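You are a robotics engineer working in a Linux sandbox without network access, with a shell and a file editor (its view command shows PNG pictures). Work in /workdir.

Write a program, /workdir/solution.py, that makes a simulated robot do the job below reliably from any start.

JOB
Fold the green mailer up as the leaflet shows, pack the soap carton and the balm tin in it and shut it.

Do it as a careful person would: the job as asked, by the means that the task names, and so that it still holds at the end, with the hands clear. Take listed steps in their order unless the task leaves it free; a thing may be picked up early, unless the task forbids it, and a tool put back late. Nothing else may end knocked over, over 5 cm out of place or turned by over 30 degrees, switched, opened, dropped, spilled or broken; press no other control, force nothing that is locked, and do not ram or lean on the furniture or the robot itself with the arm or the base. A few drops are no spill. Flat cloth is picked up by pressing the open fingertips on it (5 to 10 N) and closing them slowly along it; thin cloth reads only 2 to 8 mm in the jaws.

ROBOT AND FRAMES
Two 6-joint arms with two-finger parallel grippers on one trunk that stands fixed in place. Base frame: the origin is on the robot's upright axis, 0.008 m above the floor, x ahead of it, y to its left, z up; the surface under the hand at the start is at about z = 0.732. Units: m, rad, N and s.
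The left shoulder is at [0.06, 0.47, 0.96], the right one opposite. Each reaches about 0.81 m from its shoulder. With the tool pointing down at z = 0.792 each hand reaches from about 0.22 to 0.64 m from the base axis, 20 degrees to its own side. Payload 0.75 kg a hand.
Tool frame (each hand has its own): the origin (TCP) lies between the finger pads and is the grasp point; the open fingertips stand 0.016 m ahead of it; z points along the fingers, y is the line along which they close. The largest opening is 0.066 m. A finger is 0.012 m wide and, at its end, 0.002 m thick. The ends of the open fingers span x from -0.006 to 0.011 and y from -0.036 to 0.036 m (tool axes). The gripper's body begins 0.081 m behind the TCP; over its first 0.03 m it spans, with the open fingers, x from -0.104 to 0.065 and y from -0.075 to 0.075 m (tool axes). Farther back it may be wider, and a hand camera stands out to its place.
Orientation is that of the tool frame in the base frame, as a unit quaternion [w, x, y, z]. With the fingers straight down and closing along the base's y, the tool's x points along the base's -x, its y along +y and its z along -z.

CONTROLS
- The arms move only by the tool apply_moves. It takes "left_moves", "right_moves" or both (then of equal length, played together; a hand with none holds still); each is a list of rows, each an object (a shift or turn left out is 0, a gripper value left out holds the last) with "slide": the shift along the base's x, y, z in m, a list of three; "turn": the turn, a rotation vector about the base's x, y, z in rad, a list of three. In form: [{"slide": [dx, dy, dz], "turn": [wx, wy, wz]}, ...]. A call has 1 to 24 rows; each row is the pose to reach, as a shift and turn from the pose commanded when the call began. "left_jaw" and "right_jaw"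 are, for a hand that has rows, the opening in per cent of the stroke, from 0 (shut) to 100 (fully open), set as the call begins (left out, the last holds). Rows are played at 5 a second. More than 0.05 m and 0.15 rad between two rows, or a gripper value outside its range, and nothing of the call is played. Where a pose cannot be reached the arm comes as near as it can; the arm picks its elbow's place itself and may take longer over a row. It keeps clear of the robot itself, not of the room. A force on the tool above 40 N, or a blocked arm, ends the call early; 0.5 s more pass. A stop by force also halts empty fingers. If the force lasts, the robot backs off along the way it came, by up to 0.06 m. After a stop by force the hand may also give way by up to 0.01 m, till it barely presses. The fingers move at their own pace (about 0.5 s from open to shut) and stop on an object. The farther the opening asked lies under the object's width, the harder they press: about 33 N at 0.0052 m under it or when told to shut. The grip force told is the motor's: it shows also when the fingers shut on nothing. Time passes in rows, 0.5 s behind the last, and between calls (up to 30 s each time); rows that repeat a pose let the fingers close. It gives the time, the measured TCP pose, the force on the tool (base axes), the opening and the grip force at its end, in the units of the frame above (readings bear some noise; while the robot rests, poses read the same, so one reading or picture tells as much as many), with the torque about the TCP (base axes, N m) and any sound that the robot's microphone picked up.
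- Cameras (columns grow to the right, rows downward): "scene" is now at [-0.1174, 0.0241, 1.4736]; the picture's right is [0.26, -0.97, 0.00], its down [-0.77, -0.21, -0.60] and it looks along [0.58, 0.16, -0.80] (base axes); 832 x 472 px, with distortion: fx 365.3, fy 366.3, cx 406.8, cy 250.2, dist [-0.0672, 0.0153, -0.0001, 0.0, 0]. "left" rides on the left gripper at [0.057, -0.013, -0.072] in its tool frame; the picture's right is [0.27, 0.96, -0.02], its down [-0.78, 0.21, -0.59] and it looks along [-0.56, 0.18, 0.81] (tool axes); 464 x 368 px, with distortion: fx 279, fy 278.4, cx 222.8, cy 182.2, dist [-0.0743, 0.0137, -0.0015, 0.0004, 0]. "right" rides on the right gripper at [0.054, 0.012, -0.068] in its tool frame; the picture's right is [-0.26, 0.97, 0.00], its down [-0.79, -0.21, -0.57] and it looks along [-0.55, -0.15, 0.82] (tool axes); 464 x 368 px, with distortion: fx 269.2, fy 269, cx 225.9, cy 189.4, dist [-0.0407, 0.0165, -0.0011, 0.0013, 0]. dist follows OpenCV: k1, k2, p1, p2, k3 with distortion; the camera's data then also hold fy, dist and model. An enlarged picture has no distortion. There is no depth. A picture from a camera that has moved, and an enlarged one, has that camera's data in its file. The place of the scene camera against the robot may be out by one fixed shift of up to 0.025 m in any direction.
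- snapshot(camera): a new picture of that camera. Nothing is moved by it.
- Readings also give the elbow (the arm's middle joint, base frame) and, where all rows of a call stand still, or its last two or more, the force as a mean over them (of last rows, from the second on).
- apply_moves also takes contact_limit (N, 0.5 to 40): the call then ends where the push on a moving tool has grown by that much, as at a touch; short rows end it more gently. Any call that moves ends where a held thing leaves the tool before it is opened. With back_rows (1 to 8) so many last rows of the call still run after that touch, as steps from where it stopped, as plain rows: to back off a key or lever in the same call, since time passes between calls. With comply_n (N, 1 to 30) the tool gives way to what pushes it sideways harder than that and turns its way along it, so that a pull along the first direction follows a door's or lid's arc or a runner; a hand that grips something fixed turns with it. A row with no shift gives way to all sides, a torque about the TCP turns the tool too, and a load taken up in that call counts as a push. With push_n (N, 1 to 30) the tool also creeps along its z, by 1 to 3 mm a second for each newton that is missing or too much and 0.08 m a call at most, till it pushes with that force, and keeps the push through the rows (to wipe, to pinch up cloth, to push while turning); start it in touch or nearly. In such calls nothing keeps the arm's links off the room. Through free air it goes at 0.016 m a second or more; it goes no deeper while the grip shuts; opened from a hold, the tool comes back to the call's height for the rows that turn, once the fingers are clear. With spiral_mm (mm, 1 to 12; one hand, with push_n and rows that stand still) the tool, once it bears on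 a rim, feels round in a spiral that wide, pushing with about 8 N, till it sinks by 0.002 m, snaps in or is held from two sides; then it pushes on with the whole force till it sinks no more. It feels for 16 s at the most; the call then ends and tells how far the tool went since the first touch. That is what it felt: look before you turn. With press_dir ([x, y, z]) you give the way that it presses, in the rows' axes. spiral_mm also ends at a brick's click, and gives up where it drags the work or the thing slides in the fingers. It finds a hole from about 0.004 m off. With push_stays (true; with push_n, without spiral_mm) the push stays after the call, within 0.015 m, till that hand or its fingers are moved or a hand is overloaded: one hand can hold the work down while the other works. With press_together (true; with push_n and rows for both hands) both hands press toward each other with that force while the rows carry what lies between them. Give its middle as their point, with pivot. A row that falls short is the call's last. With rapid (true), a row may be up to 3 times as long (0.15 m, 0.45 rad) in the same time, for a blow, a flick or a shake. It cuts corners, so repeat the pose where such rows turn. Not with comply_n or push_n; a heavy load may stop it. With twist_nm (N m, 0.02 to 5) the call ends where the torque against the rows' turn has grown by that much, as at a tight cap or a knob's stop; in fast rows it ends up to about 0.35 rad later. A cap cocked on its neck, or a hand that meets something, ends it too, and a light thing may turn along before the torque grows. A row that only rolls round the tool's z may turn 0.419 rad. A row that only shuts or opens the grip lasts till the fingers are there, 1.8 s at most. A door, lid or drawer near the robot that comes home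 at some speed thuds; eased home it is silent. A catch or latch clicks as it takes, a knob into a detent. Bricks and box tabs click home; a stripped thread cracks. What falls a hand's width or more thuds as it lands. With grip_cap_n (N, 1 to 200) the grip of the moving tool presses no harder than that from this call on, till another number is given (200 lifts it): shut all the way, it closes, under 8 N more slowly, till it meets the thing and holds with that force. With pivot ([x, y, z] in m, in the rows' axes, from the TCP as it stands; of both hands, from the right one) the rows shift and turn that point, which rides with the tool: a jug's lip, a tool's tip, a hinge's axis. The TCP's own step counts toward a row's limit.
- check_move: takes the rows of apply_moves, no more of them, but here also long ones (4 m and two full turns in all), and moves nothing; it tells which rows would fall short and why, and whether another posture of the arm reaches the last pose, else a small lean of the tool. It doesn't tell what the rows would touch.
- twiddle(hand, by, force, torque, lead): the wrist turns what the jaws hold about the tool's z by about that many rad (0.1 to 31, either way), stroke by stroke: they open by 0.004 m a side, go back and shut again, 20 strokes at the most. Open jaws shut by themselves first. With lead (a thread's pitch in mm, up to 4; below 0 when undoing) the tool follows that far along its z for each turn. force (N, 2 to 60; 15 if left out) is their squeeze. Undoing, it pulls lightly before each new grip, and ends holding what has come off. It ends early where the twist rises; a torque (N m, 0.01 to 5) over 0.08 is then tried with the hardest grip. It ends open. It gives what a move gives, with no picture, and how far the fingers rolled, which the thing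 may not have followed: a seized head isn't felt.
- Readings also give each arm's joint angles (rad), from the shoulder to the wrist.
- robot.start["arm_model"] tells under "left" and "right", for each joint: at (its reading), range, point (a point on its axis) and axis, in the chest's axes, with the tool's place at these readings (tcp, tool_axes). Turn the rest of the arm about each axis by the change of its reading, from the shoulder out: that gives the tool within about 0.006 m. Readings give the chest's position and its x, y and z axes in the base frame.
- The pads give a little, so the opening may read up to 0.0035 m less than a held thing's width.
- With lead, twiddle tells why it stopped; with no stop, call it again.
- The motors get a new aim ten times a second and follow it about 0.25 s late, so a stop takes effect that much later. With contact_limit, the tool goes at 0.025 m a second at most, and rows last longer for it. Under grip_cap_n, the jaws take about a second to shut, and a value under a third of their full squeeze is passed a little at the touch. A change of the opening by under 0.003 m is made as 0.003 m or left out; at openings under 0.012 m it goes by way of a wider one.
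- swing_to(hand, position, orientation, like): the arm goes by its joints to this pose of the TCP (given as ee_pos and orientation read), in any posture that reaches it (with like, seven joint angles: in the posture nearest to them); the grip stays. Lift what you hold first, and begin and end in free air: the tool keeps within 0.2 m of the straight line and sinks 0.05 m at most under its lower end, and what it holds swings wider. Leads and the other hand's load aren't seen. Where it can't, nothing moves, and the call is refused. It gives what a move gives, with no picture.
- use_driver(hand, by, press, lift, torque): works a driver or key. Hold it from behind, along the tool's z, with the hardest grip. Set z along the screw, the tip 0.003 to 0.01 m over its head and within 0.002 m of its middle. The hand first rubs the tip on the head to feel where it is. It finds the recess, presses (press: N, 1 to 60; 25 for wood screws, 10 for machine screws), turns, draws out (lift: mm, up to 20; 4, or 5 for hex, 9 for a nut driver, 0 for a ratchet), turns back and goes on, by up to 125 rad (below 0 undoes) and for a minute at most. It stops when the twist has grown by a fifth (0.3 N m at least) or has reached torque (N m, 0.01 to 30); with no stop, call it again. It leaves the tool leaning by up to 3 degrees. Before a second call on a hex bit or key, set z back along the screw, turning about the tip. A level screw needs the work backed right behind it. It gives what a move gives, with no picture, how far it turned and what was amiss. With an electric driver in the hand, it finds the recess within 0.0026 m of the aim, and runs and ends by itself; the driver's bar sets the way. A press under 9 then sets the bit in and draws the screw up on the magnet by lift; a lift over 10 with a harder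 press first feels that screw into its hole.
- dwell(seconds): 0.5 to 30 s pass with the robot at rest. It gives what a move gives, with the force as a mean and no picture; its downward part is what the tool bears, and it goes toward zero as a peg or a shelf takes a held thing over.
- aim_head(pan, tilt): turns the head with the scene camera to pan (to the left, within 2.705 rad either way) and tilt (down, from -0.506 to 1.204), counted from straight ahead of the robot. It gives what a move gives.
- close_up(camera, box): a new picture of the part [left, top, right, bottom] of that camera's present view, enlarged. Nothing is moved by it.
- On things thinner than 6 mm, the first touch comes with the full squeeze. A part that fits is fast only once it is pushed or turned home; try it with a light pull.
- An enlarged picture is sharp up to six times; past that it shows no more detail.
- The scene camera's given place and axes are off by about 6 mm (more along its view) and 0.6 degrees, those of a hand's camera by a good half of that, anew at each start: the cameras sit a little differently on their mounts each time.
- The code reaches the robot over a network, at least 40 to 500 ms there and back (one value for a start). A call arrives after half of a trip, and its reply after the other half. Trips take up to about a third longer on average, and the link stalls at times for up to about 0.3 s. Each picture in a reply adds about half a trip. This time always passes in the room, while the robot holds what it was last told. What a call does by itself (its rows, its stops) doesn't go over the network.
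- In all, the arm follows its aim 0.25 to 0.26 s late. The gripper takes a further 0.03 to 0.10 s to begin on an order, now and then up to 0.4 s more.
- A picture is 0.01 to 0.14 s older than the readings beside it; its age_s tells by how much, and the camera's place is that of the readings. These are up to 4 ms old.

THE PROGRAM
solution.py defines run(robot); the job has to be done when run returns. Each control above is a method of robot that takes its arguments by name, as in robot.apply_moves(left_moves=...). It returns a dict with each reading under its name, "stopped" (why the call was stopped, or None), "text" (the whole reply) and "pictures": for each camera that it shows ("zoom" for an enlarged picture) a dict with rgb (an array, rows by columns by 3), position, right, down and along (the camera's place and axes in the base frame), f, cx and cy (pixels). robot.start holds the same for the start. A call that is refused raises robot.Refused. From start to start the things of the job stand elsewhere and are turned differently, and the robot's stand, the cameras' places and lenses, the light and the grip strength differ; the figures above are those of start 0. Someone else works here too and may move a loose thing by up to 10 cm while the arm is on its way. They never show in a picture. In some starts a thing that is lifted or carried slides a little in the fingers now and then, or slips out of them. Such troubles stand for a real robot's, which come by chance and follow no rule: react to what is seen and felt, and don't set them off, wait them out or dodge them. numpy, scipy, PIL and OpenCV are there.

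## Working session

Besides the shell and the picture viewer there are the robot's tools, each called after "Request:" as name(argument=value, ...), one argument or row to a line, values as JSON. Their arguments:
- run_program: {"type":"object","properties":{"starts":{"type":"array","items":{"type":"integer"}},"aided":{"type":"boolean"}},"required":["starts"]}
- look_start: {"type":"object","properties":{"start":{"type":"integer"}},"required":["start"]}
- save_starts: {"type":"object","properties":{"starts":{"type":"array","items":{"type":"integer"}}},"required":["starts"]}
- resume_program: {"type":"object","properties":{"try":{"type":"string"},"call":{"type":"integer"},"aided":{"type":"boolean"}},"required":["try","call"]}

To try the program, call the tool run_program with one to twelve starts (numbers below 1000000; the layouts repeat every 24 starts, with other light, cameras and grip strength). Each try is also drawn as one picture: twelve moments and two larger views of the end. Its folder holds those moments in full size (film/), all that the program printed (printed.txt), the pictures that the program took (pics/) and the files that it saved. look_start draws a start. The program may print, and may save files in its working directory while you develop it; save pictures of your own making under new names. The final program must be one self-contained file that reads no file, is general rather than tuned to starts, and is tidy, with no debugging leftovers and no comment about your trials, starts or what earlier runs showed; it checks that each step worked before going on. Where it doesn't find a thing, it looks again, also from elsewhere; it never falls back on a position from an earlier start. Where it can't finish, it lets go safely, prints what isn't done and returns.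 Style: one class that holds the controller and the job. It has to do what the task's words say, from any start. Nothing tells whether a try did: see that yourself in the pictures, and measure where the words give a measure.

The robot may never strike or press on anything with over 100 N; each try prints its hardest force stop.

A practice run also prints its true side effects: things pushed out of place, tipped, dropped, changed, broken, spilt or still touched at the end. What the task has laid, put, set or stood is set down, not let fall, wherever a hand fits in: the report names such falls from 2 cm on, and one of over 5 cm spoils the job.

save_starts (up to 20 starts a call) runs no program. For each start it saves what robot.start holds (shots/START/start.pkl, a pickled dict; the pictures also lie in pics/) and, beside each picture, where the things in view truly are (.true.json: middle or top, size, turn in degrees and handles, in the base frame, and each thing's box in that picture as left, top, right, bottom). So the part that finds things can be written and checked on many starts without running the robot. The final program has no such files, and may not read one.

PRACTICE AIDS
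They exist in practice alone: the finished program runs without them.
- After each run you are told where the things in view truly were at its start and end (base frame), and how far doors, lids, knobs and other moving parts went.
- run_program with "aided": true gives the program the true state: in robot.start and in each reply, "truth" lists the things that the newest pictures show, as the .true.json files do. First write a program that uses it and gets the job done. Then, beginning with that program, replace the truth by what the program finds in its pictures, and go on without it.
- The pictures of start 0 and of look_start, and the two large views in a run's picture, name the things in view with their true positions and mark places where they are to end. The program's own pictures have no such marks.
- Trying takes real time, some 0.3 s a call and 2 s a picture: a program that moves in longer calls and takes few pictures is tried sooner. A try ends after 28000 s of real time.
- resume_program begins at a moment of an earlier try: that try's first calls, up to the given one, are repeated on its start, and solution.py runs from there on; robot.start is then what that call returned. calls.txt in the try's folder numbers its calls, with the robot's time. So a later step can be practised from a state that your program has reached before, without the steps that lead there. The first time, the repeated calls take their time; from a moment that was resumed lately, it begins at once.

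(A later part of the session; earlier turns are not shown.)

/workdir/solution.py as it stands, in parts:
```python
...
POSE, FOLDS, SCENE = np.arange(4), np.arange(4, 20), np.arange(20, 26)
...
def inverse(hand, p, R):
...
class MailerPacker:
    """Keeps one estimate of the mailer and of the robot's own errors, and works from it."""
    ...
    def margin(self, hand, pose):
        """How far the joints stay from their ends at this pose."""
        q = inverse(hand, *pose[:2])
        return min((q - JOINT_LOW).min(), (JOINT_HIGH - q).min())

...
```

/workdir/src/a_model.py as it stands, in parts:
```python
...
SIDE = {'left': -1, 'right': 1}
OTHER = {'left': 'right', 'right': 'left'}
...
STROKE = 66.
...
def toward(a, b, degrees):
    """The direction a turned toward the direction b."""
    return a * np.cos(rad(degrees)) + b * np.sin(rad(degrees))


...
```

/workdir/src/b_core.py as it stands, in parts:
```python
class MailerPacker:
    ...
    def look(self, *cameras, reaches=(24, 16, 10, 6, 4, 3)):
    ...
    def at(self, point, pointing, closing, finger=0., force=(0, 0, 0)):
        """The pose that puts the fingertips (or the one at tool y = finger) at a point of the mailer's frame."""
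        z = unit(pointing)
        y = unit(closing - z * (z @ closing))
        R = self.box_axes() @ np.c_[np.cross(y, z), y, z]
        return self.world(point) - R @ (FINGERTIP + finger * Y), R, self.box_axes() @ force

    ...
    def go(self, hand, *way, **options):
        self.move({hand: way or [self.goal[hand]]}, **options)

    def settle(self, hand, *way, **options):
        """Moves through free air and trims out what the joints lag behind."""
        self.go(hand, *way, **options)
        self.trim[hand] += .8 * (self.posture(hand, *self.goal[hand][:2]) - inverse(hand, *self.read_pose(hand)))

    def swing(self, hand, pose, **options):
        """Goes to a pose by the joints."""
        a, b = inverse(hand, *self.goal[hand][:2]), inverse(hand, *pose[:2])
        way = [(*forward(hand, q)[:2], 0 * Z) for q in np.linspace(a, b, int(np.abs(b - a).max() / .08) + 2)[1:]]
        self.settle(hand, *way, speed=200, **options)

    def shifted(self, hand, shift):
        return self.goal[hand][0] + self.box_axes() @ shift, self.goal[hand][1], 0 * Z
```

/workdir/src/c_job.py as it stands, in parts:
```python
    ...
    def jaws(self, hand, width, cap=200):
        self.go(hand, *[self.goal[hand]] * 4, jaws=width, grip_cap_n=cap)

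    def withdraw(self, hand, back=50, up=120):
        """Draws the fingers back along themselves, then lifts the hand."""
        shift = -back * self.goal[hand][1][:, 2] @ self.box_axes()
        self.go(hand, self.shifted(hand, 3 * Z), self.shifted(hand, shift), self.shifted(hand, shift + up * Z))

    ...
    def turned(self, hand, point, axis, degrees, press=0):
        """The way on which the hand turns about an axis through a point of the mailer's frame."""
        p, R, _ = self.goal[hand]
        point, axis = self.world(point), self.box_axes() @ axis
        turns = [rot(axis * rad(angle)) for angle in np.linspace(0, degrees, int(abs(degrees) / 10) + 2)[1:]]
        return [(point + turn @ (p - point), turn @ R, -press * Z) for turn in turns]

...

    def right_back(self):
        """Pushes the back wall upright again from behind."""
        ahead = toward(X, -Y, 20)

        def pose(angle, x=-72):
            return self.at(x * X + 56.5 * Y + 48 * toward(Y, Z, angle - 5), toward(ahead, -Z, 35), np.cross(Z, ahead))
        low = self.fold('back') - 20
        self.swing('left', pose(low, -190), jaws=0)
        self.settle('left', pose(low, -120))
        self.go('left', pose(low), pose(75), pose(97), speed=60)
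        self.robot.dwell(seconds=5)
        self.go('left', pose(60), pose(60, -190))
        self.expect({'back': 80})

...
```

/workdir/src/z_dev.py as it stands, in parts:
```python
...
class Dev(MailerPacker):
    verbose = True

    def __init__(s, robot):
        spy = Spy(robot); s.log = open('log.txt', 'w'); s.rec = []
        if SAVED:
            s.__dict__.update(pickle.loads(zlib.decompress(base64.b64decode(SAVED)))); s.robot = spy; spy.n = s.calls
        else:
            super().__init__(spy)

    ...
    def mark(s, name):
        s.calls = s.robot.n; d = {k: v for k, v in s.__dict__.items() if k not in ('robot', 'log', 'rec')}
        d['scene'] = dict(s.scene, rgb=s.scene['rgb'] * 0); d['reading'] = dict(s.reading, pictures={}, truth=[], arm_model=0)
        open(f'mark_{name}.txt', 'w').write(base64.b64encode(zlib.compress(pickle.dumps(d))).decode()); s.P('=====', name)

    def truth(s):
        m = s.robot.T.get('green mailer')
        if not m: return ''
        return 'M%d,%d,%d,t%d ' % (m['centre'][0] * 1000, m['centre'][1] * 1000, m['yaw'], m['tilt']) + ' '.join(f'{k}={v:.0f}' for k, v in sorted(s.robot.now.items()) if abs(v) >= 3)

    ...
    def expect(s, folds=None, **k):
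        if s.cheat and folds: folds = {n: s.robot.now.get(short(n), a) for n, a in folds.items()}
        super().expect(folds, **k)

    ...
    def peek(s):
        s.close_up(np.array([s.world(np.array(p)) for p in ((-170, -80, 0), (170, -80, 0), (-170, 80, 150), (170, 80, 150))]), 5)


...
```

Request:
resume_program(
  try="040_start10",
  call=218,
  aided=true,
)

```text
start 10: the program ran to its end; ended at 525 s after 25 calls; force stops 0; side effects: order box left back ear is still touched; picture: runs/046_start10/film.png
truly, at the start (base frame, m): green mailer middle [0.331, 0.165, 0.737], turned -88.0 degrees; soap carton middle [0.331, -0.12, 0.755], turned 168.0 degrees; green mailer inside top [0.335, 0.165, 0.738], turned -88.0 degrees; balm tin middle [0.357, -0.193, 0.754], turned -92.0 degrees; order board middle [0.344, -0.174, 0.74], turned -168.0 degrees; green mailer right inner wall middle [0.337, -0.029, 0.737], turned to 0.0 degrees (shut 90.0, open 0.0); green mailer right wall top middle [0.336, 0.005, 0.737], turned to 0.0 degrees (shut 90.0, open 0.0); green mailer left outer wall middle [0.327, 0.29, 0.737], turned to -0.0 degrees (shut 90.0, open 0.0); green mailer left back ear middle [0.414, 0.283, 0.737], turned to 0.0 degrees (shut 90.0, open 0.0); green mailer back wall middle [0.419, 0.168, 0.737], turned to -0.0 degrees (shut 90.0, open 0.0); green mailer right outer wall middle [0.335, 0.04, 0.737], turned to -0.0 degrees (shut 90.0, open 0.0); green mailer left wall top middle [0.326, 0.325, 0.737], turned to 0.0 degrees (shut 90.0, open 0.0); green mailer left front ear middle [0.241, 0.277, 0.737], turned to -0.0 degrees (shut 90.0, open 0.0); green mailer front wall middle [0.243, 0.163, 0.737], turned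 to 0.0 degrees (shut 90.0, open 0.0); green mailer left inner wall middle [0.325, 0.359, 0.737], turned to 0.0 degrees (shut 90.0, open 0.0); green mailer right front ear middle [0.248, 0.048, 0.737], turned to -0.0 degrees (shut 90.0, open 0.0)
truly, at the end (base frame, m): green mailer middle [0.377, 0.156, 0.737], turned -78.0 degrees; soap carton middle [0.331, -0.12, 0.755], turned 168.0 degrees; green mailer inside top [0.381, 0.157, 0.738], turned -78.0 degrees; balm tin middle [0.357, -0.193, 0.754], turned -92.0 degrees; green mailer left back ear middle [0.39, 0.25, 0.768], turned to 90.6 degrees (shut 90.0, open 0.0); green mailer left front ear middle [0.324, 0.237, 0.77], turned to 89.4 degrees (shut 90.0, open 0.0); green mailer left outer wall middle [0.352, 0.278, 0.737], turned to 0.8 degrees (shut 90.0, open 0.0); green mailer left lid wing middle [0.409, 0.27, 0.855], turned to -0.8 degrees (shut 90.0, open 0.0); green mailer left wall top middle [0.345, 0.312, 0.738], turned to 1.2 degrees (shut 90.0, open 0.0); green mailer right wall top middle [0.404, 0.026, 0.789], turned to 50.5 degrees (shut 90.0, open 0.0); green mailer right inner wall middle [0.399, 0.051, 0.81], turned to 44.3 degrees (shut 90.0, open 0.0); green mailer back wall middle [0.433, 0.167, 0.769], turned to 88.9 degrees (shut 90.0, open 0.0); green mailer right lid wing middle [0.452, 0.064, 0.855], turned to -0.3 degrees (shut 90.0, open 0.0); green mailer left inner wall middle [0.338, 0.346, 0.739], turned to 0.1 degrees (shut 90.0, open 0.0); green mailer lid middle [0.43, 0.167, 0.855], turned to 4.7 degrees (shut 90.0, open 0.0); green mailer right outer wall middle [0.4, 0.045, 0.761], turned to 50.6 degrees (shut 90.0, open 0.0)
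truly, parts that move: green mailer right inner wall turns from 90 (shut) to 0 (open) degrees: 0 at the start, 0 to 80.5 on the way, 44.3 at the end; green mailer right wall top turns from 90 (shut) to 0 (open) degrees: 0 at the start, 0 to 91 on the way, 50.5 at the end; green mailer left outer wall turns from 90 (shut) to 0 (open) degrees: -0 at the start, -0 to 0.8 on the way, 0.8 at the end; green mailer left back ear turns from 90 (shut) to 0 (open) degrees: 0 at the start, 0 to 91.9 on the way, 90.6 at the end; green mailer back wall turns from 90 (shut) to 0 (open) degrees: -0 at the start, -0 to 88.9 on the way, 88.9 at the end; green mailer right outer wall turns from 90 (shut) to 0 (open) degrees: -0 at the start, -0 to 90.4 on the way, 50.6 at the end; green mailer left wall top turns from 90 (shut) to 0 (open) degrees: 0 at the start, 0 to 1.2 on the way, 1.2 at the end; green mailer left front ear turns from 90 (shut) to 0 (open) degrees: -0 at the start, -0 to 89.5 on the way, 89.4 at the end
```

```bash
cd /workdir && ./lg 200
```

```text
224   fit 225/301 373,150,733,-77 f=82 b=77 lid=7 tuck=14 LfE=90? LbE=83 RfE=83? RbE=94 Ro=41 | M381,151,-77,t1 LbE=85 LfE=90 RbE=83 RfE=87 Ro=40 b=76 lid=6 tuck=14
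228 l -96,36,38 e-3,1,-3 F7,3,4 w2 g30 M383,159,-76,t0 LbE=90 LfE=89 RfE=87 Ro=39 b=88 lid=6
228 ===== ear
229 r 124,1,71 e2,1,-5 F0,2,-7 w66 g0 M382,159,-77,t0 LbE=90 LfE=89 RbE=89 RfE=88 Ro=83 Rt=3 b=89
230 r 105,5,85 e6,5,0 F13,-14,2 w65 g0 M380,160,-78,t0 LbE=92 LfE=89 RbE=90 RfE=90 Ri=9 Ro=90 Rt=12 b=89
231 r 93,7,81 e5,7,3 F15,-12,3 w65 g0 M381,160,-78,t0 LbE=91 LfE=89 RbE=90 RfE=90 Ri=12 Ro=90 Rt=42 b=89
232 r 86,6,72 e3,6,6 F16,-12,5 w66 g1 M381,160,-78,t0 LbE=91 LfE=89 RbE=90 RfE=90 Ri=12 Ro=90 Rt=74 b=89
233 r 87,7,59 e1,7,9 F1,0,7 w66 g1 M381,160,-78,t0 LbE=91 LfE=89 RbE=90 RfE=90 Ri=26 Ro=90 Rt=86 b=89
234 r 90,4,37 e0,4,5 F-2,2,7 w66 g1 M381,160,-78,t0 LbE=91 LfE=89 RbE=90 RfE=90 Ri=57 Ro=90 Rt=90 b=89
235 r 90,3,30 e0,3,4 F-3,2,5 w50 g0 M381,160,-77,t0 LbE=91 LfE=89 RbE=90 RfE=90 Ri=70 Ro=90 Rt=91 b=89
236 r 88,2,30 e-2,2,6 F8,-7,7 w37 g2 M381,158,-77,t0 LbE=90 LfE=89 RbE=89 RfE=89 Ri=76 Ro=89 Rt=89 b=89
237 r 85,1,30 e-5,1,6 F2,-2,6 w25 g5 M381,155,-77,t0 LbE=89 LfE=89 RbE=89 RfE=89 Ri=76 Ro=89 Rt=89 b=89
238 r 83,1,31 e-7,1,7 F8,-8,6 w19 g18 M381,154,-76,t1 LbE=88 LfE=89 RbE=89 RfE=89 Ri=78 Ro=89 Rt=87 b=89
239 r 84,1,31 e-6,1,7 F10,-8,7 w18 g30 M381,154,-76,t1 LbE=88 LfE=89 RbE=89 RfE=89 Ri=80 Ro=89 Rt=86 b=89
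240 r 92,4,26 e2,4,2 F2,-2,4 w40 g0 M383,154,-75,t0 LbE=88 LfE=89 RbE=89 RfE=89 Ri=77 Ro=89 Rt=88 b=89
241 r 91,-34,110 e1,0,-7 F-2,1,-6 w40 g0 M377,156,-78,t0 LbE=91 LfE=89 RbE=86 RfE=87 Ri=44 Ro=51 Rt=50 b=89
242 r 171,-33,112 e1,1,-4 F-13,12,-4 w40 g0 M377,156,-78,t0 LbE=91 LfE=89 Ri=44 Ro=51 Rt=50 b=89 lid=5
243 ===== rside
```

```bash
cd /workdir && cat > jobs/j13.py <<'E'
def job(d):
    d.cheat = not hasattr(d, 'dry'); hand = 'right'; side = X
    def pose(point, slope, gap, F=0):
        pointing = toward(toward(-side, -Z, slope), Y, 25 * max(0, slope / 45 - 1))
        return d.at(point, pointing, np.cross(pointing, -Y), SIDE[hand] * gap / 2, -F * Z)
    rising = lambda angle, slope: pose(95 * side + 95 * toward(side, Z, angle), slope, 66)
    rolling = lambda angle, slope: pose(88 * side + 66 * Z + 38 * toward(Z, -side, angle), slope, STROKE)
    d.go(hand, rising(60, 35), rising(75, 45), rising(90, 55), speed=50)
    d.go(hand, rolling(30, 65), rolling(60, 78), rolling(90, 90), rolling(115, 90), pose(57 * side + 32 * Z, 90, STROKE), speed=40)
    for gap, height in ((54, 20), (46, 10), (36, 8), (24, 8), (14, 8), (0, 8)):
        d.go(hand, *[pose(90 * side + height * Z, 90, 0)] * 3, jaws=gap)
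    d.mark('pinched')
    d.jaws(hand, 40); d.withdraw(hand, 80, 20); d.go(hand, d.shifted(hand, 80 * X)); d.peek(); d.mark('rside')
E
./mk j13 046 ear; python3 dry.py 10
```

```text
046_start10 call 228
236 == pinched
240 == rside
calls 240
```

Request:
resume_program(
  try="046_start10",
  call=228,
  aided=true,
)

```text
start 10: the program ran to its end; ended at 524 s after 12 calls; force stops 0; side effects: order box left back ear is still touched; picture: runs/047_start10/film.png
truly, at the start (base frame, m): green mailer middle [0.331, 0.165, 0.737], turned -88.0 degrees; soap carton middle [0.331, -0.12, 0.755], turned 168.0 degrees; green mailer inside top [0.335, 0.165, 0.738], turned -88.0 degrees; balm tin middle [0.357, -0.193, 0.754], turned -92.0 degrees; order board middle [0.344, -0.174, 0.74], turned -168.0 degrees; green mailer right inner wall middle [0.337, -0.029, 0.737], turned to 0.0 degrees (shut 90.0, open 0.0); green mailer right wall top middle [0.336, 0.005, 0.737], turned to 0.0 degrees (shut 90.0, open 0.0); green mailer left outer wall middle [0.327, 0.29, 0.737], turned to -0.0 degrees (shut 90.0, open 0.0); green mailer left back ear middle [0.414, 0.283, 0.737], turned to 0.0 degrees (shut 90.0, open 0.0); green mailer back wall middle [0.419, 0.168, 0.737], turned to -0.0 degrees (shut 90.0, open 0.0); green mailer right outer wall middle [0.335, 0.04, 0.737], turned to -0.0 degrees (shut 90.0, open 0.0); green mailer left wall top middle [0.326, 0.325, 0.737], turned to 0.0 degrees (shut 90.0, open 0.0); green mailer left front ear middle [0.241, 0.277, 0.737], turned to -0.0 degrees (shut 90.0, open 0.0); green mailer front wall middle [0.243, 0.163, 0.737], turned to 0.0 degrees (shut 90.0, open 0.0); green mailer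 left inner wall middle [0.325, 0.359, 0.737], turned to 0.0 degrees (shut 90.0, open 0.0); green mailer right front ear middle [0.248, 0.048, 0.737], turned to -0.0 degrees (shut 90.0, open 0.0)
truly, at the end (base frame, m): green mailer middle [0.382, 0.155, 0.737], turned -76.0 degrees; soap carton middle [0.331, -0.12, 0.755], turned 168.0 degrees; green mailer inside top [0.386, 0.156, 0.738], turned -76.0 degrees; balm tin middle [0.357, -0.193, 0.754], turned -92.0 degrees; green mailer left back ear middle [0.391, 0.251, 0.768], turned to 88.1 degrees (shut 90.0, open 0.0); green mailer left front ear middle [0.326, 0.234, 0.77], turned to 89.3 degrees (shut 90.0, open 0.0); green mailer left outer wall middle [0.352, 0.276, 0.737], turned to 0.5 degrees (shut 90.0, open 0.0); green mailer left lid wing middle [0.409, 0.27, 0.855], turned to -0.8 degrees (shut 90.0, open 0.0); green mailer right wall top middle [0.415, 0.026, 0.789], turned to 49.3 degrees (shut 90.0, open 0.0); green mailer left wall top middle [0.343, 0.31, 0.738], turned to 1.2 degrees (shut 90.0, open 0.0); green mailer right inner wall middle [0.408, 0.055, 0.803], turned to 59.4 degrees (shut 90.0, open 0.0); green mailer back wall middle [0.437, 0.169, 0.769], turned to 89.1 degrees (shut 90.0, open 0.0); green mailer right outer wall middle [0.41, 0.045, 0.762], turned to 50.7 degrees (shut 90.0, open 0.0); green mailer right front ear middle [0.37, 0.058, 0.77], turned to 86.4 degrees (shut 90.0, open 0.0); green mailer left inner wall middle [0.335, 0.343, 0.739], turned to 0.1 degrees (shut 90.0, open 0.0); green mailer lid middle [0.434, 0.168, 0.855], turned to 4.8 degrees (shut 90.0, open 0.0)
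truly, parts that move: green mailer right inner wall turns from 90 (shut) to 0 (open) degrees: 0 at the start, 0 to 110.8 on the way, 59.4 at the end; green mailer right wall top turns from 90 (shut) to 0 (open) degrees: 0 at the start, 0 to 89.3 on the way, 49.3 at the end; green mailer left outer wall turns from 90 (shut) to 0 (open) degrees: -0 at the start, -0 to 0.8 on the way, 0.5 at the end; green mailer left back ear turns from 90 (shut) to 0 (open) degrees: 0 at the start, 0 to 90.3 on the way, 88.1 at the end; green mailer back wall turns from 90 (shut) to 0 (open) degrees: -0 at the start, -0 to 89.1 on the way, 89.1 at the end; green mailer right outer wall turns from 90 (shut) to 0 (open) degrees: -0 at the start, -0 to 90.1 on the way, 50.7 at the end; green mailer left wall top turns from 90 (shut) to 0 (open) degrees: 0 at the start, 0 to 1.2 on the way, 1.2 at the end; green mailer left front ear turns from 90 (shut) to 0 (open) degrees: -0 at the start, -0 to 89.5 on the way, 89.3 at the end
```

```bash
cd /workdir && ./lg 240
```

```text
229 r 124,1,72 e2,1,-4 F-1,3,-7 w66 g0 M382,159,-77,t0 LbE=90 LfE=89 RbE=89 RfE=88 Ro=83 Rt=3 b=89
230 r 90,4,36 e0,4,4 F-3,2,7 w66 g1 M382,159,-77,t0 LbE=90 LfE=89 RbE=90 RfE=90 Ri=60 Ro=90 Rt=88 b=89 f=84
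231 r 90,2,22 e0,2,2 F1,-1,6 w54 g1 M382,159,-77,t0 LbE=90 LfE=89 RbE=90 RfE=90 Ri=73 Ro=90 Rt=89 b=89 f=84
232 r 87,0,14 e-3,0,4 F11,-8,6 w46 g1 M382,159,-77,t0 LbE=90 LfE=89 RbE=89 RfE=89 Ri=76 Ro=89 Rt=88 b=89 f=84
233 r 85,0,13 e-5,0,5 F2,-3,6 w37 g1 M382,156,-76,t0 LbE=89 LfE=89 RbE=89 RfE=89 Ri=78 Ro=89 Rt=87 b=89 f=84
234 r 83,-2,13 e-7,-2,5 F7,-7,5 w24 g1 M381,153,-76,t0 LbE=88 LfE=89 RbE=89 RfE=89 Ri=82 Ro=89 Rt=84 b=89 f=84
235 r 85,-1,13 e-5,-1,5 F10,-10,8 w16 g10 M382,153,-76,t0 LbE=88 LfE=89 RbE=90 RfE=89 Ri=99 Ro=89 Rt=73 b=89 f=84
236 r 87,1,13 e-3,1,5 F3,-4,6 w9 g15 M383,155,-76,t0 LbE=88 LfE=89 RbE=90 RfE=90 Ri=111 Ro=90 Rt=69 b=89 f=84
236 ===== pinched
237 r 86,1,13 e-4,1,5 F0,1,0 w40 g0 M383,155,-76,t0 LbE=88 LfE=89 RbE=89 RfE=89 Ri=95 Ro=89 Rt=69 b=89 f=84
238 r 91,-34,95 e1,0,-6 F-6,5,-7 w40 g0 M382,155,-76,t0 LbE=88 LfE=89 RbE=86 RfE=86 Ri=59 Ro=51 Rt=49 b=89
239 r 172,-33,96 e2,1,-5 F-14,11,-3 w40 g0 M382,155,-76,t0 LbE=88 LfE=89 RfE=86 Ri=59 Ro=51 Rt=49 b=89 lid=5
240 ===== rside
```

```bash
cd /workdir && cat > jobs/j14.py <<'E'
def job(d):
    d.cheat = not hasattr(d, 'dry'); hand = 'right'; side = X
    def pose(point, slope, gap, F=0):
        pointing = toward(toward(-side, -Z, slope), Y, 25 * max(0, slope / 45 - 1))
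        return d.at(point, pointing, np.cross(pointing, -Y), SIDE[hand] * gap / 2, -F * Z)
    P = lambda z, F=0: pose(88 * side + z * Z, 90, 0, F)
    d.go(hand, *[P(8)] * 3, jaws=3)
    d.go(hand, P(8, 25)); d.go(hand, P(8))
    for cap in (4, 8):
        d.go(hand, *[P(8)] * 3, jaws=16); d.go(hand, P(32), speed=30)
        d.jaws(hand, 0, cap)
        d.go(hand, P(22, 10), speed=20); d.go(hand, P(12, 10), speed=20); d.go(hand, P(12))
    d.mark('pinched')
    d.jaws(hand, 40); d.withdraw(hand, 80, 20); d.go(hand, d.shifted(hand, 80 * X)); d.peek(); d.mark('rside')
E
sed -i "s/if abs(v) >= 3)\$/if abs(v) >= 3 and (not s.only or k in s.only))/; s/^    verbose = True/    verbose = True; only = ()/" src/z_dev.py
sed -i "s/hand = 'right'; side = X/hand = 'right'; side = X; d.only = 'Ri Ro Rt b f RbE RfE'.split()/" jobs/j14.py
./mk j14 047 pinched; python3 dry.py 10
```

```text
047_start10 call 236
251 == pinched
255 == rside
calls 255
```

Request:
resume_program(
  try="047_start10",
  call=236,
  aided=true,
)

```text
start 10: the program ran to its end; ended at 547 s after 19 calls; force stops 0; side effects: order box left back ear is still touched; picture: runs/048_start10/film.png
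truly, at the start (base frame, m): green mailer middle [0.331, 0.165, 0.737], turned -88.0 degrees; soap carton middle [0.331, -0.12, 0.755], turned 168.0 degrees; green mailer inside top [0.335, 0.165, 0.738], turned -88.0 degrees; balm tin middle [0.357, -0.193, 0.754], turned -92.0 degrees; order board middle [0.344, -0.174, 0.74], turned -168.0 degrees; green mailer right inner wall middle [0.337, -0.029, 0.737], turned to 0.0 degrees (shut 90.0, open 0.0); green mailer right wall top middle [0.336, 0.005, 0.737], turned to 0.0 degrees (shut 90.0, open 0.0); green mailer left outer wall middle [0.327, 0.29, 0.737], turned to -0.0 degrees (shut 90.0, open 0.0); green mailer left back ear middle [0.414, 0.283, 0.737], turned to 0.0 degrees (shut 90.0, open 0.0); green mailer back wall middle [0.419, 0.168, 0.737], turned to -0.0 degrees (shut 90.0, open 0.0); green mailer right outer wall middle [0.335, 0.04, 0.737], turned to -0.0 degrees (shut 90.0, open 0.0); green mailer left wall top middle [0.326, 0.325, 0.737], turned to 0.0 degrees (shut 90.0, open 0.0); green mailer left front ear middle [0.241, 0.277, 0.737], turned to -0.0 degrees (shut 90.0, open 0.0); green mailer front wall middle [0.243, 0.163, 0.737], turned to 0.0 degrees (shut 90.0, open 0.0); green mailer left inner wall middle [0.325, 0.359, 0.737], turned to 0.0 degrees (shut 90.0, open 0.0); green mailer right front ear middle [0.248, 0.048, 0.737], turned to -0.0 degrees (shut 90.0, open 0.0)
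truly, at the end (base frame, m): green mailer middle [0.386, 0.157, 0.737], turned -74.0 degrees; soap carton middle [0.331, -0.12, 0.755], turned 168.0 degrees; green mailer inside top [0.39, 0.158, 0.738], turned -74.0 degrees; balm tin middle [0.357, -0.193, 0.754], turned -92.0 degrees; green mailer left back ear middle [0.392, 0.253, 0.767], turned to 87.5 degrees (shut 90.0, open 0.0); green mailer left front ear middle [0.33, 0.235, 0.768], turned to 89.3 degrees (shut 90.0, open 0.0); green mailer left outer wall middle [0.352, 0.277, 0.737], turned to 0.7 degrees (shut 90.0, open 0.0); green mailer left lid wing middle [0.409, 0.273, 0.855], turned to -0.8 degrees (shut 90.0, open 0.0); green mailer left wall top middle [0.343, 0.311, 0.738], turned to 1.2 degrees (shut 90.0, open 0.0); green mailer back wall middle [0.441, 0.172, 0.769], turned to 89.3 degrees (shut 90.0, open 0.0); green mailer right wall top middle [0.41, 0.07, 0.801], turned to 80.1 degrees (shut 90.0, open 0.0); green mailer left inner wall middle [0.333, 0.344, 0.739], turned to 0.1 degrees (shut 90.0, open 0.0); green mailer right front ear middle [0.379, 0.061, 0.768], turned to 89.5 degrees (shut 90.0, open 0.0); green mailer lid middle [0.437, 0.171, 0.855], turned to 4.6 degrees (shut 90.0, open 0.0); green mailer front wall middle [0.33, 0.141, 0.768], turned to 87.8 degrees (shut 90.0, open 0.0); green mailer right outer wall middle [0.411, 0.067, 0.769], turned to 89.6 degrees (shut 90.0, open 0.0)
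truly, parts that move: green mailer right inner wall turns from 90 (shut) to 0 (open) degrees: 0 at the start, 0 to 110.8 on the way, 99.1 at the end; green mailer right wall top turns from 90 (shut) to 0 (open) degrees: 0 at the start, 0 to 89.3 on the way, 80.1 at the end; green mailer left outer wall turns from 90 (shut) to 0 (open) degrees: -0 at the start, -0 to 0.9 on the way, 0.7 at the end; green mailer left back ear turns from 90 (shut) to 0 (open) degrees: 0 at the start, 0 to 90.3 on the way, 87.5 at the end; green mailer back wall turns from 90 (shut) to 0 (open) degrees: -0 at the start, -0 to 89.3 on the way, 89.3 at the end; green mailer right outer wall turns from 90 (shut) to 0 (open) degrees: -0 at the start, -0 to 90.3 on the way, 89.6 at the end; green mailer left wall top turns from 90 (shut) to 0 (open) degrees: 0 at the start, 0 to 1.2 on the way, 1.2 at the end; green mailer left front ear turns from 90 (shut) to 0 (open) degrees: -0 at the start, -0 to 89.4 on the way, 89.3 at the end
```

```bash
cd /workdir && ./lg 240
```

```text
237 r 87,1,13 e-1,1,5 F16,-13,7 w9 g15 M383,155,-76,t0 RbE=90 RfE=90 Ri=110 Ro=90 Rt=70 b=89 f=84
238 r 87,0,8 e-1,0,0 F-3,2,25 w9 g17 M383,155,-76,t0 RbE=90 RfE=90 Ri=99 Ro=90 Rt=81 b=89 f=86 heard: click, click
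239 r 87,-1,7 e-1,-1,-1 F-2,2,-4 w9 g15 M382,155,-76,t0 RbE=90 RfE=90 Ri=99 Ro=90 Rt=82 b=89 f=87
240 r 86,0,7 e-2,0,-1 F-9,8,-6 w16 g0 M382,155,-76,t0 RbE=90 RfE=90 Ri=98 Ro=90 Rt=81 b=89 f=88
241 r 89,-4,20 e1,-4,-12 F-5,4,-8 w16 g0 M382,155,-76,t1 RbE=90 RfE=90 Ri=100 Ro=90 Rt=81 b=89 f=88
242 r 88,-4,23 e0,-4,-9 F-8,6,-1 w9 g4 M382,154,-76,t1 RbE=90 RfE=90 Ri=100 Ro=90 Rt=81 b=89 f=88
243 r 87,-5,14 e-1,-5,-8 F8,-6,12 w10 g5 M382,154,-76,t0 RbE=90 RfE=90 Ri=100 Ro=90 Rt=81 b=89 f=88
244 r 87,-5,6 e-1,-5,-6 F13,-12,14 w9 g4 M382,154,-76,t0 RbE=90 RfE=90 Ri=99 Ro=90 Rt=81 b=89 f=87
245 r 87,-2,6 e-1,-2,-6 F-13,10,-7 w9 g4 M384,155,-75,t0 RbE=90 RfE=90 Ri=99 Ro=90 Rt=81 b=89 f=87
246 r 85,0,9 e-3,0,1 F3,-3,3 w16 g0 M384,155,-75,t0 RbE=90 RfE=90 Ri=99 Ro=90 Rt=80 b=89 f=88
247 r 88,-2,25 e0,-2,-7 F-15,12,-7 w16 g0 M384,155,-75,t0 RbE=90 RfE=90 Ri=99 Ro=90 Rt=80 b=89 f=88
248 r 88,-2,26 e0,-2,-6 F-19,16,-1 w9 g12 M384,155,-75,t0 RbE=90 RfE=90 Ri=100 Ro=90 Rt=81 b=89 f=88
249 r 87,-2,23 e-1,-2,1 F-4,2,19 w9 g13 M384,155,-75,t0 RbE=90 RfE=90 Ri=100 Ro=90 Rt=81 b=89 f=88
250 r 87,0,15 e-1,0,3 F9,-8,20 w10 g13 M384,155,-75,t0 RbE=90 RfE=90 Ri=100 Ro=90 Rt=81 b=89 f=88
251 r 86,2,17 e-2,2,5 F-7,4,0 w9 g12 M385,156,-74,t1 RbE=90 RfE=90 Ri=100 Ro=90 Rt=81 b=89 f=88
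251 ===== pinched
252 r 85,3,19 e-3,3,7 F9,-7,-1 w40 g0 M386,157,-74,t0 RbE=90 RfE=90 Ri=99 Ro=90 Rt=80 b=89 f=88
253 r 89,-33,98 e1,1,-6 F-2,1,-6 w40 g0 M386,157,-74,t0 RbE=90 RfE=90 Ri=99 Ro=90 Rt=80 b=89
254 r 170,-33,100 e2,1,-5 F-11,11,-6 w40 g0 M386,157,-74,t0 RfE=90 Rt=80 b=89 f=88
255 ===== rside
```

```bash
cd /workdir && cat > jobs/j15.py <<'E'
def job(d):
    d.cheat = not hasattr(d, 'dry'); hand = 'right'; side = X; d.only = 'Ri Ro Rt b f RbE RfE'.split()
    def pose(point, slope, gap, F=0):
        pointing = toward(toward(-side, -Z, slope), Y, 25 * max(0, slope / 45 - 1))
        return d.at(point, pointing, np.cross(pointing, -Y), SIDE[hand] * gap / 2, -F * Z)
    P = lambda z, F=0: pose(89 * side + z * Z, 90, 0, F)
    for cap in (8, 12, 16):
        d.go(hand, *[P(24)] * 3, jaws=20)
        d.jaws(hand, 0, cap)
        d.go(hand, P(20, 22), P(10, 22), speed=20); d.go(hand, P(10))
    d.jaws(hand, 40); d.withdraw(hand, 80, 20)
E
./mk j15 043 loose; python3 dry.py 10
```

```text
043_start10 call 222
calls 236
```

Request:
resume_program(
  try="043_start10",
  call=222,
  aided=true,
)

```text
start 10: the program ran to its end; ended at 515 s after 11 calls; force stops 1, the hardest at 40 N; side effects: order box front is still touched; order box right side is still touched; order box right inner is still touched; picture: runs/049_start10/film.png
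truly, at the start (base frame, m): green mailer middle [0.331, 0.165, 0.737], turned -88.0 degrees; soap carton middle [0.331, -0.12, 0.755], turned 168.0 degrees; green mailer inside top [0.335, 0.165, 0.738], turned -88.0 degrees; balm tin middle [0.357, -0.193, 0.754], turned -92.0 degrees; order board middle [0.344, -0.174, 0.74], turned -168.0 degrees; green mailer right inner wall middle [0.337, -0.029, 0.737], turned to 0.0 degrees (shut 90.0, open 0.0); green mailer right wall top middle [0.336, 0.005, 0.737], turned to 0.0 degrees (shut 90.0, open 0.0); green mailer left outer wall middle [0.327, 0.29, 0.737], turned to -0.0 degrees (shut 90.0, open 0.0); green mailer left back ear middle [0.414, 0.283, 0.737], turned to 0.0 degrees (shut 90.0, open 0.0); green mailer back wall middle [0.419, 0.168, 0.737], turned to -0.0 degrees (shut 90.0, open 0.0); green mailer right outer wall middle [0.335, 0.04, 0.737], turned to -0.0 degrees (shut 90.0, open 0.0); green mailer left wall top middle [0.326, 0.325, 0.737], turned to 0.0 degrees (shut 90.0, open 0.0); green mailer left front ear middle [0.241, 0.277, 0.737], turned to -0.0 degrees (shut 90.0, open 0.0); green mailer front wall middle [0.243, 0.163, 0.737], turned to 0.0 degrees (shut 90.0, open 0.0); green mailer left inner wall middle [0.325, 0.359, 0.737], turned to 0.0 degrees (shut 90.0, open 0.0); green mailer right front ear middle [0.248, 0.048, 0.737], turned to -0.0 degrees (shut 90.0, open 0.0)
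truly, at the end (base frame, m): green mailer middle [0.382, 0.15, 0.737], turned -78.0 degrees; soap carton middle [0.331, -0.12, 0.755], turned 168.0 degrees; green mailer inside top [0.386, 0.151, 0.739], turned -78.0 degrees; balm tin middle [0.357, -0.193, 0.754], turned -92.0 degrees; green mailer right outer wall middle [0.401, 0.059, 0.769], turned to 90.4 degrees (shut 90.0, open 0.0); green mailer right inner wall middle [0.4, 0.065, 0.772], turned to 119.2 degrees (shut 90.0, open 0.0); green mailer right front ear middle [0.369, 0.055, 0.768], turned to 89.9 degrees (shut 90.0, open 0.0); green mailer right wall top middle [0.401, 0.062, 0.802], turned to 60.4 degrees (shut 90.0, open 0.0); green mailer right back ear middle [0.436, 0.069, 0.771], turned to 90.0 degrees (shut 90.0, open 0.0); green mailer front wall middle [0.326, 0.138, 0.769], turned to 88.9 degrees (shut 90.0, open 0.0); green mailer left front ear middle [0.332, 0.231, 0.769], turned to 89.5 degrees (shut 90.0, open 0.0); green mailer left back ear middle [0.398, 0.248, 0.772], turned to 84.6 degrees (shut 90.0, open 0.0); green mailer left outer wall middle [0.356, 0.272, 0.738], turned to 0.5 degrees (shut 90.0, open 0.0); green mailer back wall middle [0.442, 0.163, 0.769], turned to 81.3 degrees (shut 90.0, open 0.0); green mailer right lid wing middle [0.471, 0.061, 0.854], turned to -0.3 degrees (shut 90.0, open 0.0); green mailer lid middle [0.449, 0.164, 0.855], turned to 5.9 degrees (shut 90.0, open 0.0)
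truly, parts that move: green mailer right inner wall turns from 90 (shut) to 0 (open) degrees: 0 at the start, 0 to 122.7 on the way, 119.2 at the end; green mailer right wall top turns from 90 (shut) to 0 (open) degrees: 0 at the start, 0 to 65.1 on the way, 60.4 at the end; green mailer left outer wall turns from 90 (shut) to 0 (open) degrees: -0 at the start, -0 to 0.8 on the way, 0.5 at the end; green mailer left back ear turns from 90 (shut) to 0 (open) degrees: 0 at the start, 0 to 84.6 on the way, 84.6 at the end; green mailer back wall turns from 90 (shut) to 0 (open) degrees: -0 at the start, -0 to 81.3 on the way, 81.3 at the end; green mailer right outer wall turns from 90 (shut) to 0 (open) degrees: -0 at the start, -0 to 90.4 on the way, 90.4 at the end; green mailer left wall top turns from 90 (shut) to 0 (open) degrees: 0 at the start, 0 to 0 on the way, 0 at the end; green mailer left front ear turns from 90 (shut) to 0 (open) degrees: -0 at the start, -0 to 89.5 on the way, 89.5 at the end
```

```bash
cd /workdir && ./lg 240
```

```text
223 r 85,-2,26 e-4,-2,2 F7,-7,3 w28 g9 M379,147,-79,t1 RbE=89 RfE=89 Ri=107 Ro=89 Rt=49 b=77 f=88
224 r 85,-1,26 e-4,-1,2 F9,-8,4 w27 g7 M380,147,-78,t1 RbE=89 RfE=90 Ri=110 Ro=89 Rt=48 b=78 f=88
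225 r 88,-8,6 e-1,-8,-4 F17,-16,30 w24 g6 M378,145,-80,t1 RbE=89 RfE=90 Ri=114 Ro=90 Rt=50 b=79 f=89
226 r 86,-3,9 e-3,-3,-1 F6,-6,-3 w24 g5 M381,148,-78,t3 RbE=89 RfE=90 Ri=114 Ro=90 Rt=51 b=79 f=91
227 r 89,-4,12 e0,-4,-12 F-22,17,-12 w21 g6 M380,146,-79,t3 RbE=89 RfE=90 Ri=115 Ro=90 Rt=52 b=80 f=91
228 r 93,-3,12 e4,-3,-12 F-23,17,-10 w11 g9 M381,147,-78,t3 RbE=90 RfE=90 Ri=123 Ro=90 Rt=55 b=80 f=91
229 r 93,-4,5 e4,-4,-5 F0,-3,29 w9 g10 M379,148,-78,t0 RbE=90 RfE=90 Ri=120 Ro=90 Rt=59 b=81 f=91
230 r 91,2,8 e2,2,-2 F10,-7,-4 w9 g11 M383,151,-77,t2 RbE=90 RfE=90 Ri=120 Ro=90 Rt=60 b=81 f=91
231 r 90,-1,19 e1,-1,-5 F-10,8,-8 w20 g1 M381,148,-78,t0 RbE=90 RfE=90 Ri=118 Ro=90 Rt=52 b=81 f=89
232 r 93,-1,18 e4,-1,-6 F-9,7,-1 w8 g21 M381,149,-78,t0 RbE=90 RfE=90 Ri=121 Ro=90 Rt=58 b=81 f=89
233 r 92,0,17 e0,0,0 F4,-3,2 w8 g14 M382,150,-78,t0 RbE=90 RfE=90 Ri=119 Ro=90 Rt=60 b=81 f=89 stopped in row 8 (right hand): the force on the tool passed its limit at 40 N (the readings are from after the
233 ERR a move was cut short (stopped in row 8 (right hand): the force on the tool passed its limit at 40 N (the readings are from after the stop); the commanded pose is now the measured one)
```

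```bash
cd /workdir && python3 - <<'E'
s=open('src/c_job.py').read()
s=s[:s.index('    def right_back(self):')]+'''    def side_pose(self, hand, point, slope, gap, press=0):
        """The pose for work on a side wall, with the lower or inner fingertip at the point."""
        pointing = toward(toward(-SIDE[hand] * X, -Z, slope), Y, 25 * max(0, slope / 45 - 1))
        return self.at(point, pointing, np.cross(Y, pointing), SIDE[hand] * gap / 2, -press * Z)

    def under_side(self, hand, angle, slope=28, gap=0):
        side = SIDE[hand] * X
        return self.side_pose(hand, 95 * side + 95 * toward(side, Z, angle), slope, gap)

    def lift_side(self, hand):
        """The other hand tips the mailer, so that this one gets under the side flap and bends it up."""
        side, vise = SIDE[hand] * X, OTHER[hand]
        level = self.goal[vise]
        self.swing(hand, self.side_pose(hand, 255 * side + 70 * Z, 28, 0), jaws=0)
        self.go(vise, *self.turned(vise, -93 * side, np.cross(side, Z), 15))
        self.settle(hand, self.side_pose(hand, 225 * side + 35 * Z, 28, 0))
        self.go(hand, self.under_side(hand, 20), speed=60)
        self.go(vise, level, speed=40)
        self.go(hand, self.under_side(hand, 35), self.under_side(hand, 50), speed=60)
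        self.go(hand, self.under_side(hand, 60, 35, STROKE), self.under_side(hand, 75, 45, STROKE), jaws=STROKE)

    def roll_side(self, hand):
        """Stands a side wall up, rolls its inner half over the ears and pinches it there."""
        side = SIDE[hand] * X
        way = [self.side_pose(hand, 88 * side + 66 * Z + 38 * toward(Z, -side, angle), slope, STROKE)
               for angle, slope in ((30, 65), (60, 78), (90, 90), (115, 90))]
        self.go(hand, self.under_side(hand, 90, 55, STROKE), *way, self.side_pose(hand, 57 * side + 32 * Z, 90, STROKE), speed=45)
        for gap, height in ((54, 20), (44, 13), (30, 13), (14, 13), (0, 13)):
            self.go(hand, *[self.side_pose(hand, 90 * side + height * Z, 90, 0)] * 3, jaws=gap, grip_cap_n=200)
        self.go(hand, self.side_pose(hand, 90 * side + 12 * Z, 90, 0, 22), speed=30)
        self.go(hand, self.side_pose(hand, 90 * side + 10 * Z, 90, 0))
'''
open('src/c_job.py','w').write(s)
E
cat > jobs/j16.py <<'E'
def job(d):
    d.cheat = not hasattr(d, 'dry'); d.only = 'Li Lo Lt b f LbE LfE LW lid'.split()
    d.jaws('left', 30); d.withdraw('left', 80, 30)
    d.go('left', d.shifted('left', -120 * X))
    d.expect({'back': 88, 'front': 88, 'right outer': 90, 'right top': 81, 'right inner': 99, 'right front ear': 90, 'right back ear': 90}, spread=1, shift=8); d.look('scene', 'right')
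    P = lambda z: d.side_pose('right', 90 * X + 35 * Z + z * toward(Z, -Y, 25), 90, 0)
    d.settle('right', P(70), jaws=40); d.go('right', P(0), speed=60); d.jaws('right', 0); d.mark('rvise')
    d.lift_side('left'); d.peek(); d.mark('leftup')
    d.roll_side('left'); d.mark('lpinch')
    d.jaws('left', 30); d.withdraw('left', 80, 20); d.go('left', d.shifted('left', -80 * X)); d.peek(); d.mark('lside')
E
./mk j16 048 rside; python3 dry.py 10
```

```text
048_start10 call 255
261 == rvise
265 left {'table': 2.0} [ 20.  37. 141. -78.  60.  86.]
266 left {'table': -1.0} [ 10.  38. 142. -89.  60.  87.]
270 == leftup
271 left {'q4': 0.19} [ -52.   23.  126.   55.   27. -112.]
278 == lpinch
282 == lside
calls 282
```

```bash
cd /workdir && cat > tmp/k2.py <<'E'
import sys; sys.path.insert(0,'/workdir')
from solution import *
d=MailerPacker.__new__(MailerPacker); d.state=np.zeros(82)
for hand in SIDE:
  for pose in ((372,150,-78),(372,150,-90),(372,120,-90),(372,150,-100),(372,100,-80),(372,200,-90)):
    d.state[POSE]=pose[0],pose[1],735,pose[2]; side=SIDE[hand]*X
    way=[d.under_side(hand,20),d.under_side(hand,50),d.under_side(hand,75,45,66),d.under_side(hand,90,55,66)]+[d.side_pose(hand, 88 * side + 66 * Z + 38 * toward(Z, -side, angle), slope, STROKE) for angle, slope in ((30, 65), (60, 78), (90, 90))]+[d.side_pose(hand,90*side+10*Z,90,0)]
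    print(hand,pose,[tuple(np.degrees(inverse(hand,*w[:2])[3:5]).round().astype(int).tolist()) for w in way], round(min(d.margin(hand,w) for w in way),2))
E
python3 tmp/k2.py
```

```text
left (372, 150, -78) [(-89, 62), (-91, 61), (-84, 42), (-79, 27), (-40, 15), (23, 21), (42, 34), (55, 27)] 0.07
left (372, 150, -90) [(-72, 66), (-74, 66), (-67, 50), (-63, 36), (-45, 24), (6, 19), (42, 27), (61, 20)] 0.13
left (372, 120, -90) [(-77, 64), (-79, 64), (-70, 48), (-64, 34), (-41, 23), (10, 21), (40, 30), (55, 23)] 0.17
left (372, 150, -100) [(-62, 72), (-64, 72), (-56, 58), (-54, 45), (-43, 32), (-9, 20), (38, 22), (63, 15)] 0.05
left (372, 100, -80) [(-97, 61), (-99, 59), (-89, 39), (-78, 24), (-30, 16), (23, 25), (38, 38), (48, 31)] 0.07
left (372, 200, -90) [(-64, 69), (-66, 70), (-60, 54), (-59, 41), (-48, 28), (-3, 17), (46, 22), (76, 16)] 0.08
right (372, 150, -78) [(85, 56), (84, 54), (58, 47), (39, 41), (15, 43), (-8, 51), (-22, 62), (-24, 55)] 0.14
right (372, 150, -90) [(109, 48), (106, 44), (70, 32), (37, 28), (6, 37), (-14, 53), (-25, 70), (-26, 62)] 0.11
right (372, 120, -90) [(108, 50), (105, 46), (74, 33), (42, 26), (8, 33), (-14, 47), (-26, 62), (-28, 55)] 0.23
right (372, 150, -100) [(134, 45), (130, 38), (85, 20), (25, 19), (-5, 35), (-18, 57), (-25, 78), (-26, 70)] 0.05
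right (372, 100, -80) [(87, 57), (86, 55), (63, 45), (45, 37), (19, 36), (-8, 43), (-25, 52), (-28, 46)] 0.31
right (372, 200, -90) [(110, 43), (104, 40), (62, 31), (28, 32), (3, 45), (-13, 67), (-23, 85), (-24, 80)] -0.2
```

```bash
cd /workdir && sed -i "s/d.jaws('right', 0); d.mark('rvise')/d.jaws('right', 0); d.carry('right', 372, 120, -90); d.look(); d.mark('rvise')/" jobs/j16.py && ./mk j16 048 rside; python3 dry.py 10
```

```text
048_start10 call 255
262 == rvise
266 left {'table': 3.0} [ 11.  40. 124. -68.  64.  71.]
267 left {'table': -1.0} [  3.  40. 126. -75.  62.  72.]
271 == leftup
279 == lpinch
283 == lside
calls 283
```

Request:
resume_program(
  try="048_start10",
  call=255,
  aided=true,
)

```text
start 10: the program ran to its end; ended at 602 s after 31 calls; force stops 0; side effects: order box right side is still touched; order box right inner is still touched; picture: runs/050_start10/film.png
truly, at the start (base frame, m): green mailer middle [0.331, 0.165, 0.737], turned -88.0 degrees; soap carton middle [0.331, -0.12, 0.755], turned 168.0 degrees; green mailer inside top [0.335, 0.165, 0.738], turned -88.0 degrees; balm tin middle [0.357, -0.193, 0.754], turned -92.0 degrees; order board middle [0.344, -0.174, 0.74], turned -168.0 degrees; green mailer right inner wall middle [0.337, -0.029, 0.737], turned to 0.0 degrees (shut 90.0, open 0.0); green mailer right wall top middle [0.336, 0.005, 0.737], turned to 0.0 degrees (shut 90.0, open 0.0); green mailer left outer wall middle [0.327, 0.29, 0.737], turned to -0.0 degrees (shut 90.0, open 0.0); green mailer left back ear middle [0.414, 0.283, 0.737], turned to 0.0 degrees (shut 90.0, open 0.0); green mailer back wall middle [0.419, 0.168, 0.737], turned to -0.0 degrees (shut 90.0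, open 0.0); green mailer right outer wall middle [0.335, 0.04, 0.737], turned to -0.0 degrees (shut 90.0, open 0.0); green mailer left wall top middle [0.326, 0.325, 0.737], turned to 0.0 degrees (shut 90.0, open 0.0); green mailer left front ear middle [0.241, 0.277, 0.737], turned to -0.0 degrees (shut 90.0, open 0.0); green mailer front wall middle [0.243, 0.163, 0.737], turned to 0.0 degrees (shut 90.0, open 0.0); green mailer left inner wall middle [0.325, 0.359, 0.737], turned to 0.0 degrees (shut 90.0, open 0.0); green mailer right front ear middle [0.248, 0.048, 0.737], turned to -0.0 degrees (shut 90.0, open 0.0)
truly, at the end (base frame, m): green mailer middle [0.395, 0.123, 0.737], turned -91.0 degrees; soap carton middle [0.331, -0.12, 0.755], turned 168.0 degrees; green mailer inside top [0.399, 0.123, 0.738], turned -91.0 degrees; balm tin middle [0.357, -0.193, 0.754], turned -92.0 degrees; green mailer right wall top middle [0.393, 0.033, 0.801], turned to 80.3 degrees (shut 90.0, open 0.0); green mailer right inner wall middle [0.393, 0.036, 0.77], turned to 100.0 degrees (shut 90.0, open 0.0); green mailer right outer wall middle [0.393, 0.03, 0.769], turned to 89.7 degrees (shut 90.0, open 0.0); green mailer right front ear middle [0.362, 0.033, 0.768], turned to 89.5 degrees (shut 90.0, open 0.0); green mailer right lid wing middle [0.447, 0.017, 0.855], turned to -0.3 degrees (shut 90.0, open 0.0); green mailer front wall middle [0.338, 0.124, 0.768], turned to 89.1 degrees (shut 90.0, open 0.0); green mailer left wall top middle [0.396, 0.213, 0.801], turned to 80.8 degrees (shut 90.0, open 0.0); green mailer back wall middle [0.452, 0.122, 0.769], turned to 89.1 degrees (shut 90.0, open 0.0); green mailer left front ear middle [0.364, 0.214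, 0.768], turned to 89.5 degrees (shut 90.0, open 0.0); green mailer left lid wing middle [0.451, 0.227, 0.855], turned to -0.8 degrees (shut 90.0, open 0.0); green mailer left outer wall middle [0.396, 0.216, 0.769], turned to 89.6 degrees (shut 90.0, open 0.0); green mailer left inner wall middle [0.396, 0.209, 0.77], turned to 98.5 degrees (shut 90.0, open 0.0)
truly, parts that move: green mailer right inner wall turns from 90 (shut) to 0 (open) degrees: 0 at the start, 0 to 110.8 on the way, 100 at the end; green mailer right wall top turns from 90 (shut) to 0 (open) degrees: 0 at the start, 0 to 81.6 on the way, 80.3 at the end; green mailer left outer wall turns from 90 (shut) to 0 (open) degrees: -0 at the start, -0 to 90 on the way, 89.6 at the end; green mailer left back ear turns from 90 (shut) to 0 (open) degrees: 0 at the start, 0 to 89.6 on the way, 89.5 at the end; green mailer back wall turns from 90 (shut) to 0 (open) degrees: -0 at the start, -0 to 89.3 on the way, 89.1 at the end; green mailer right outer wall turns from 90 (shut) to 0 (open) degrees: -0 at the start, -0 to 90.3 on the way, 89.7 at the end; green mailer left wall top turns from 90 (shut) to 0 (open) degrees: 0 at the start, 0 to 98.2 on the way, 80.8 at the end; green mailer left front ear turns from 90 (shut) to 0 (open) degrees: -0 at the start, -0 to 89.6 on the way, 89.5 at the end
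```

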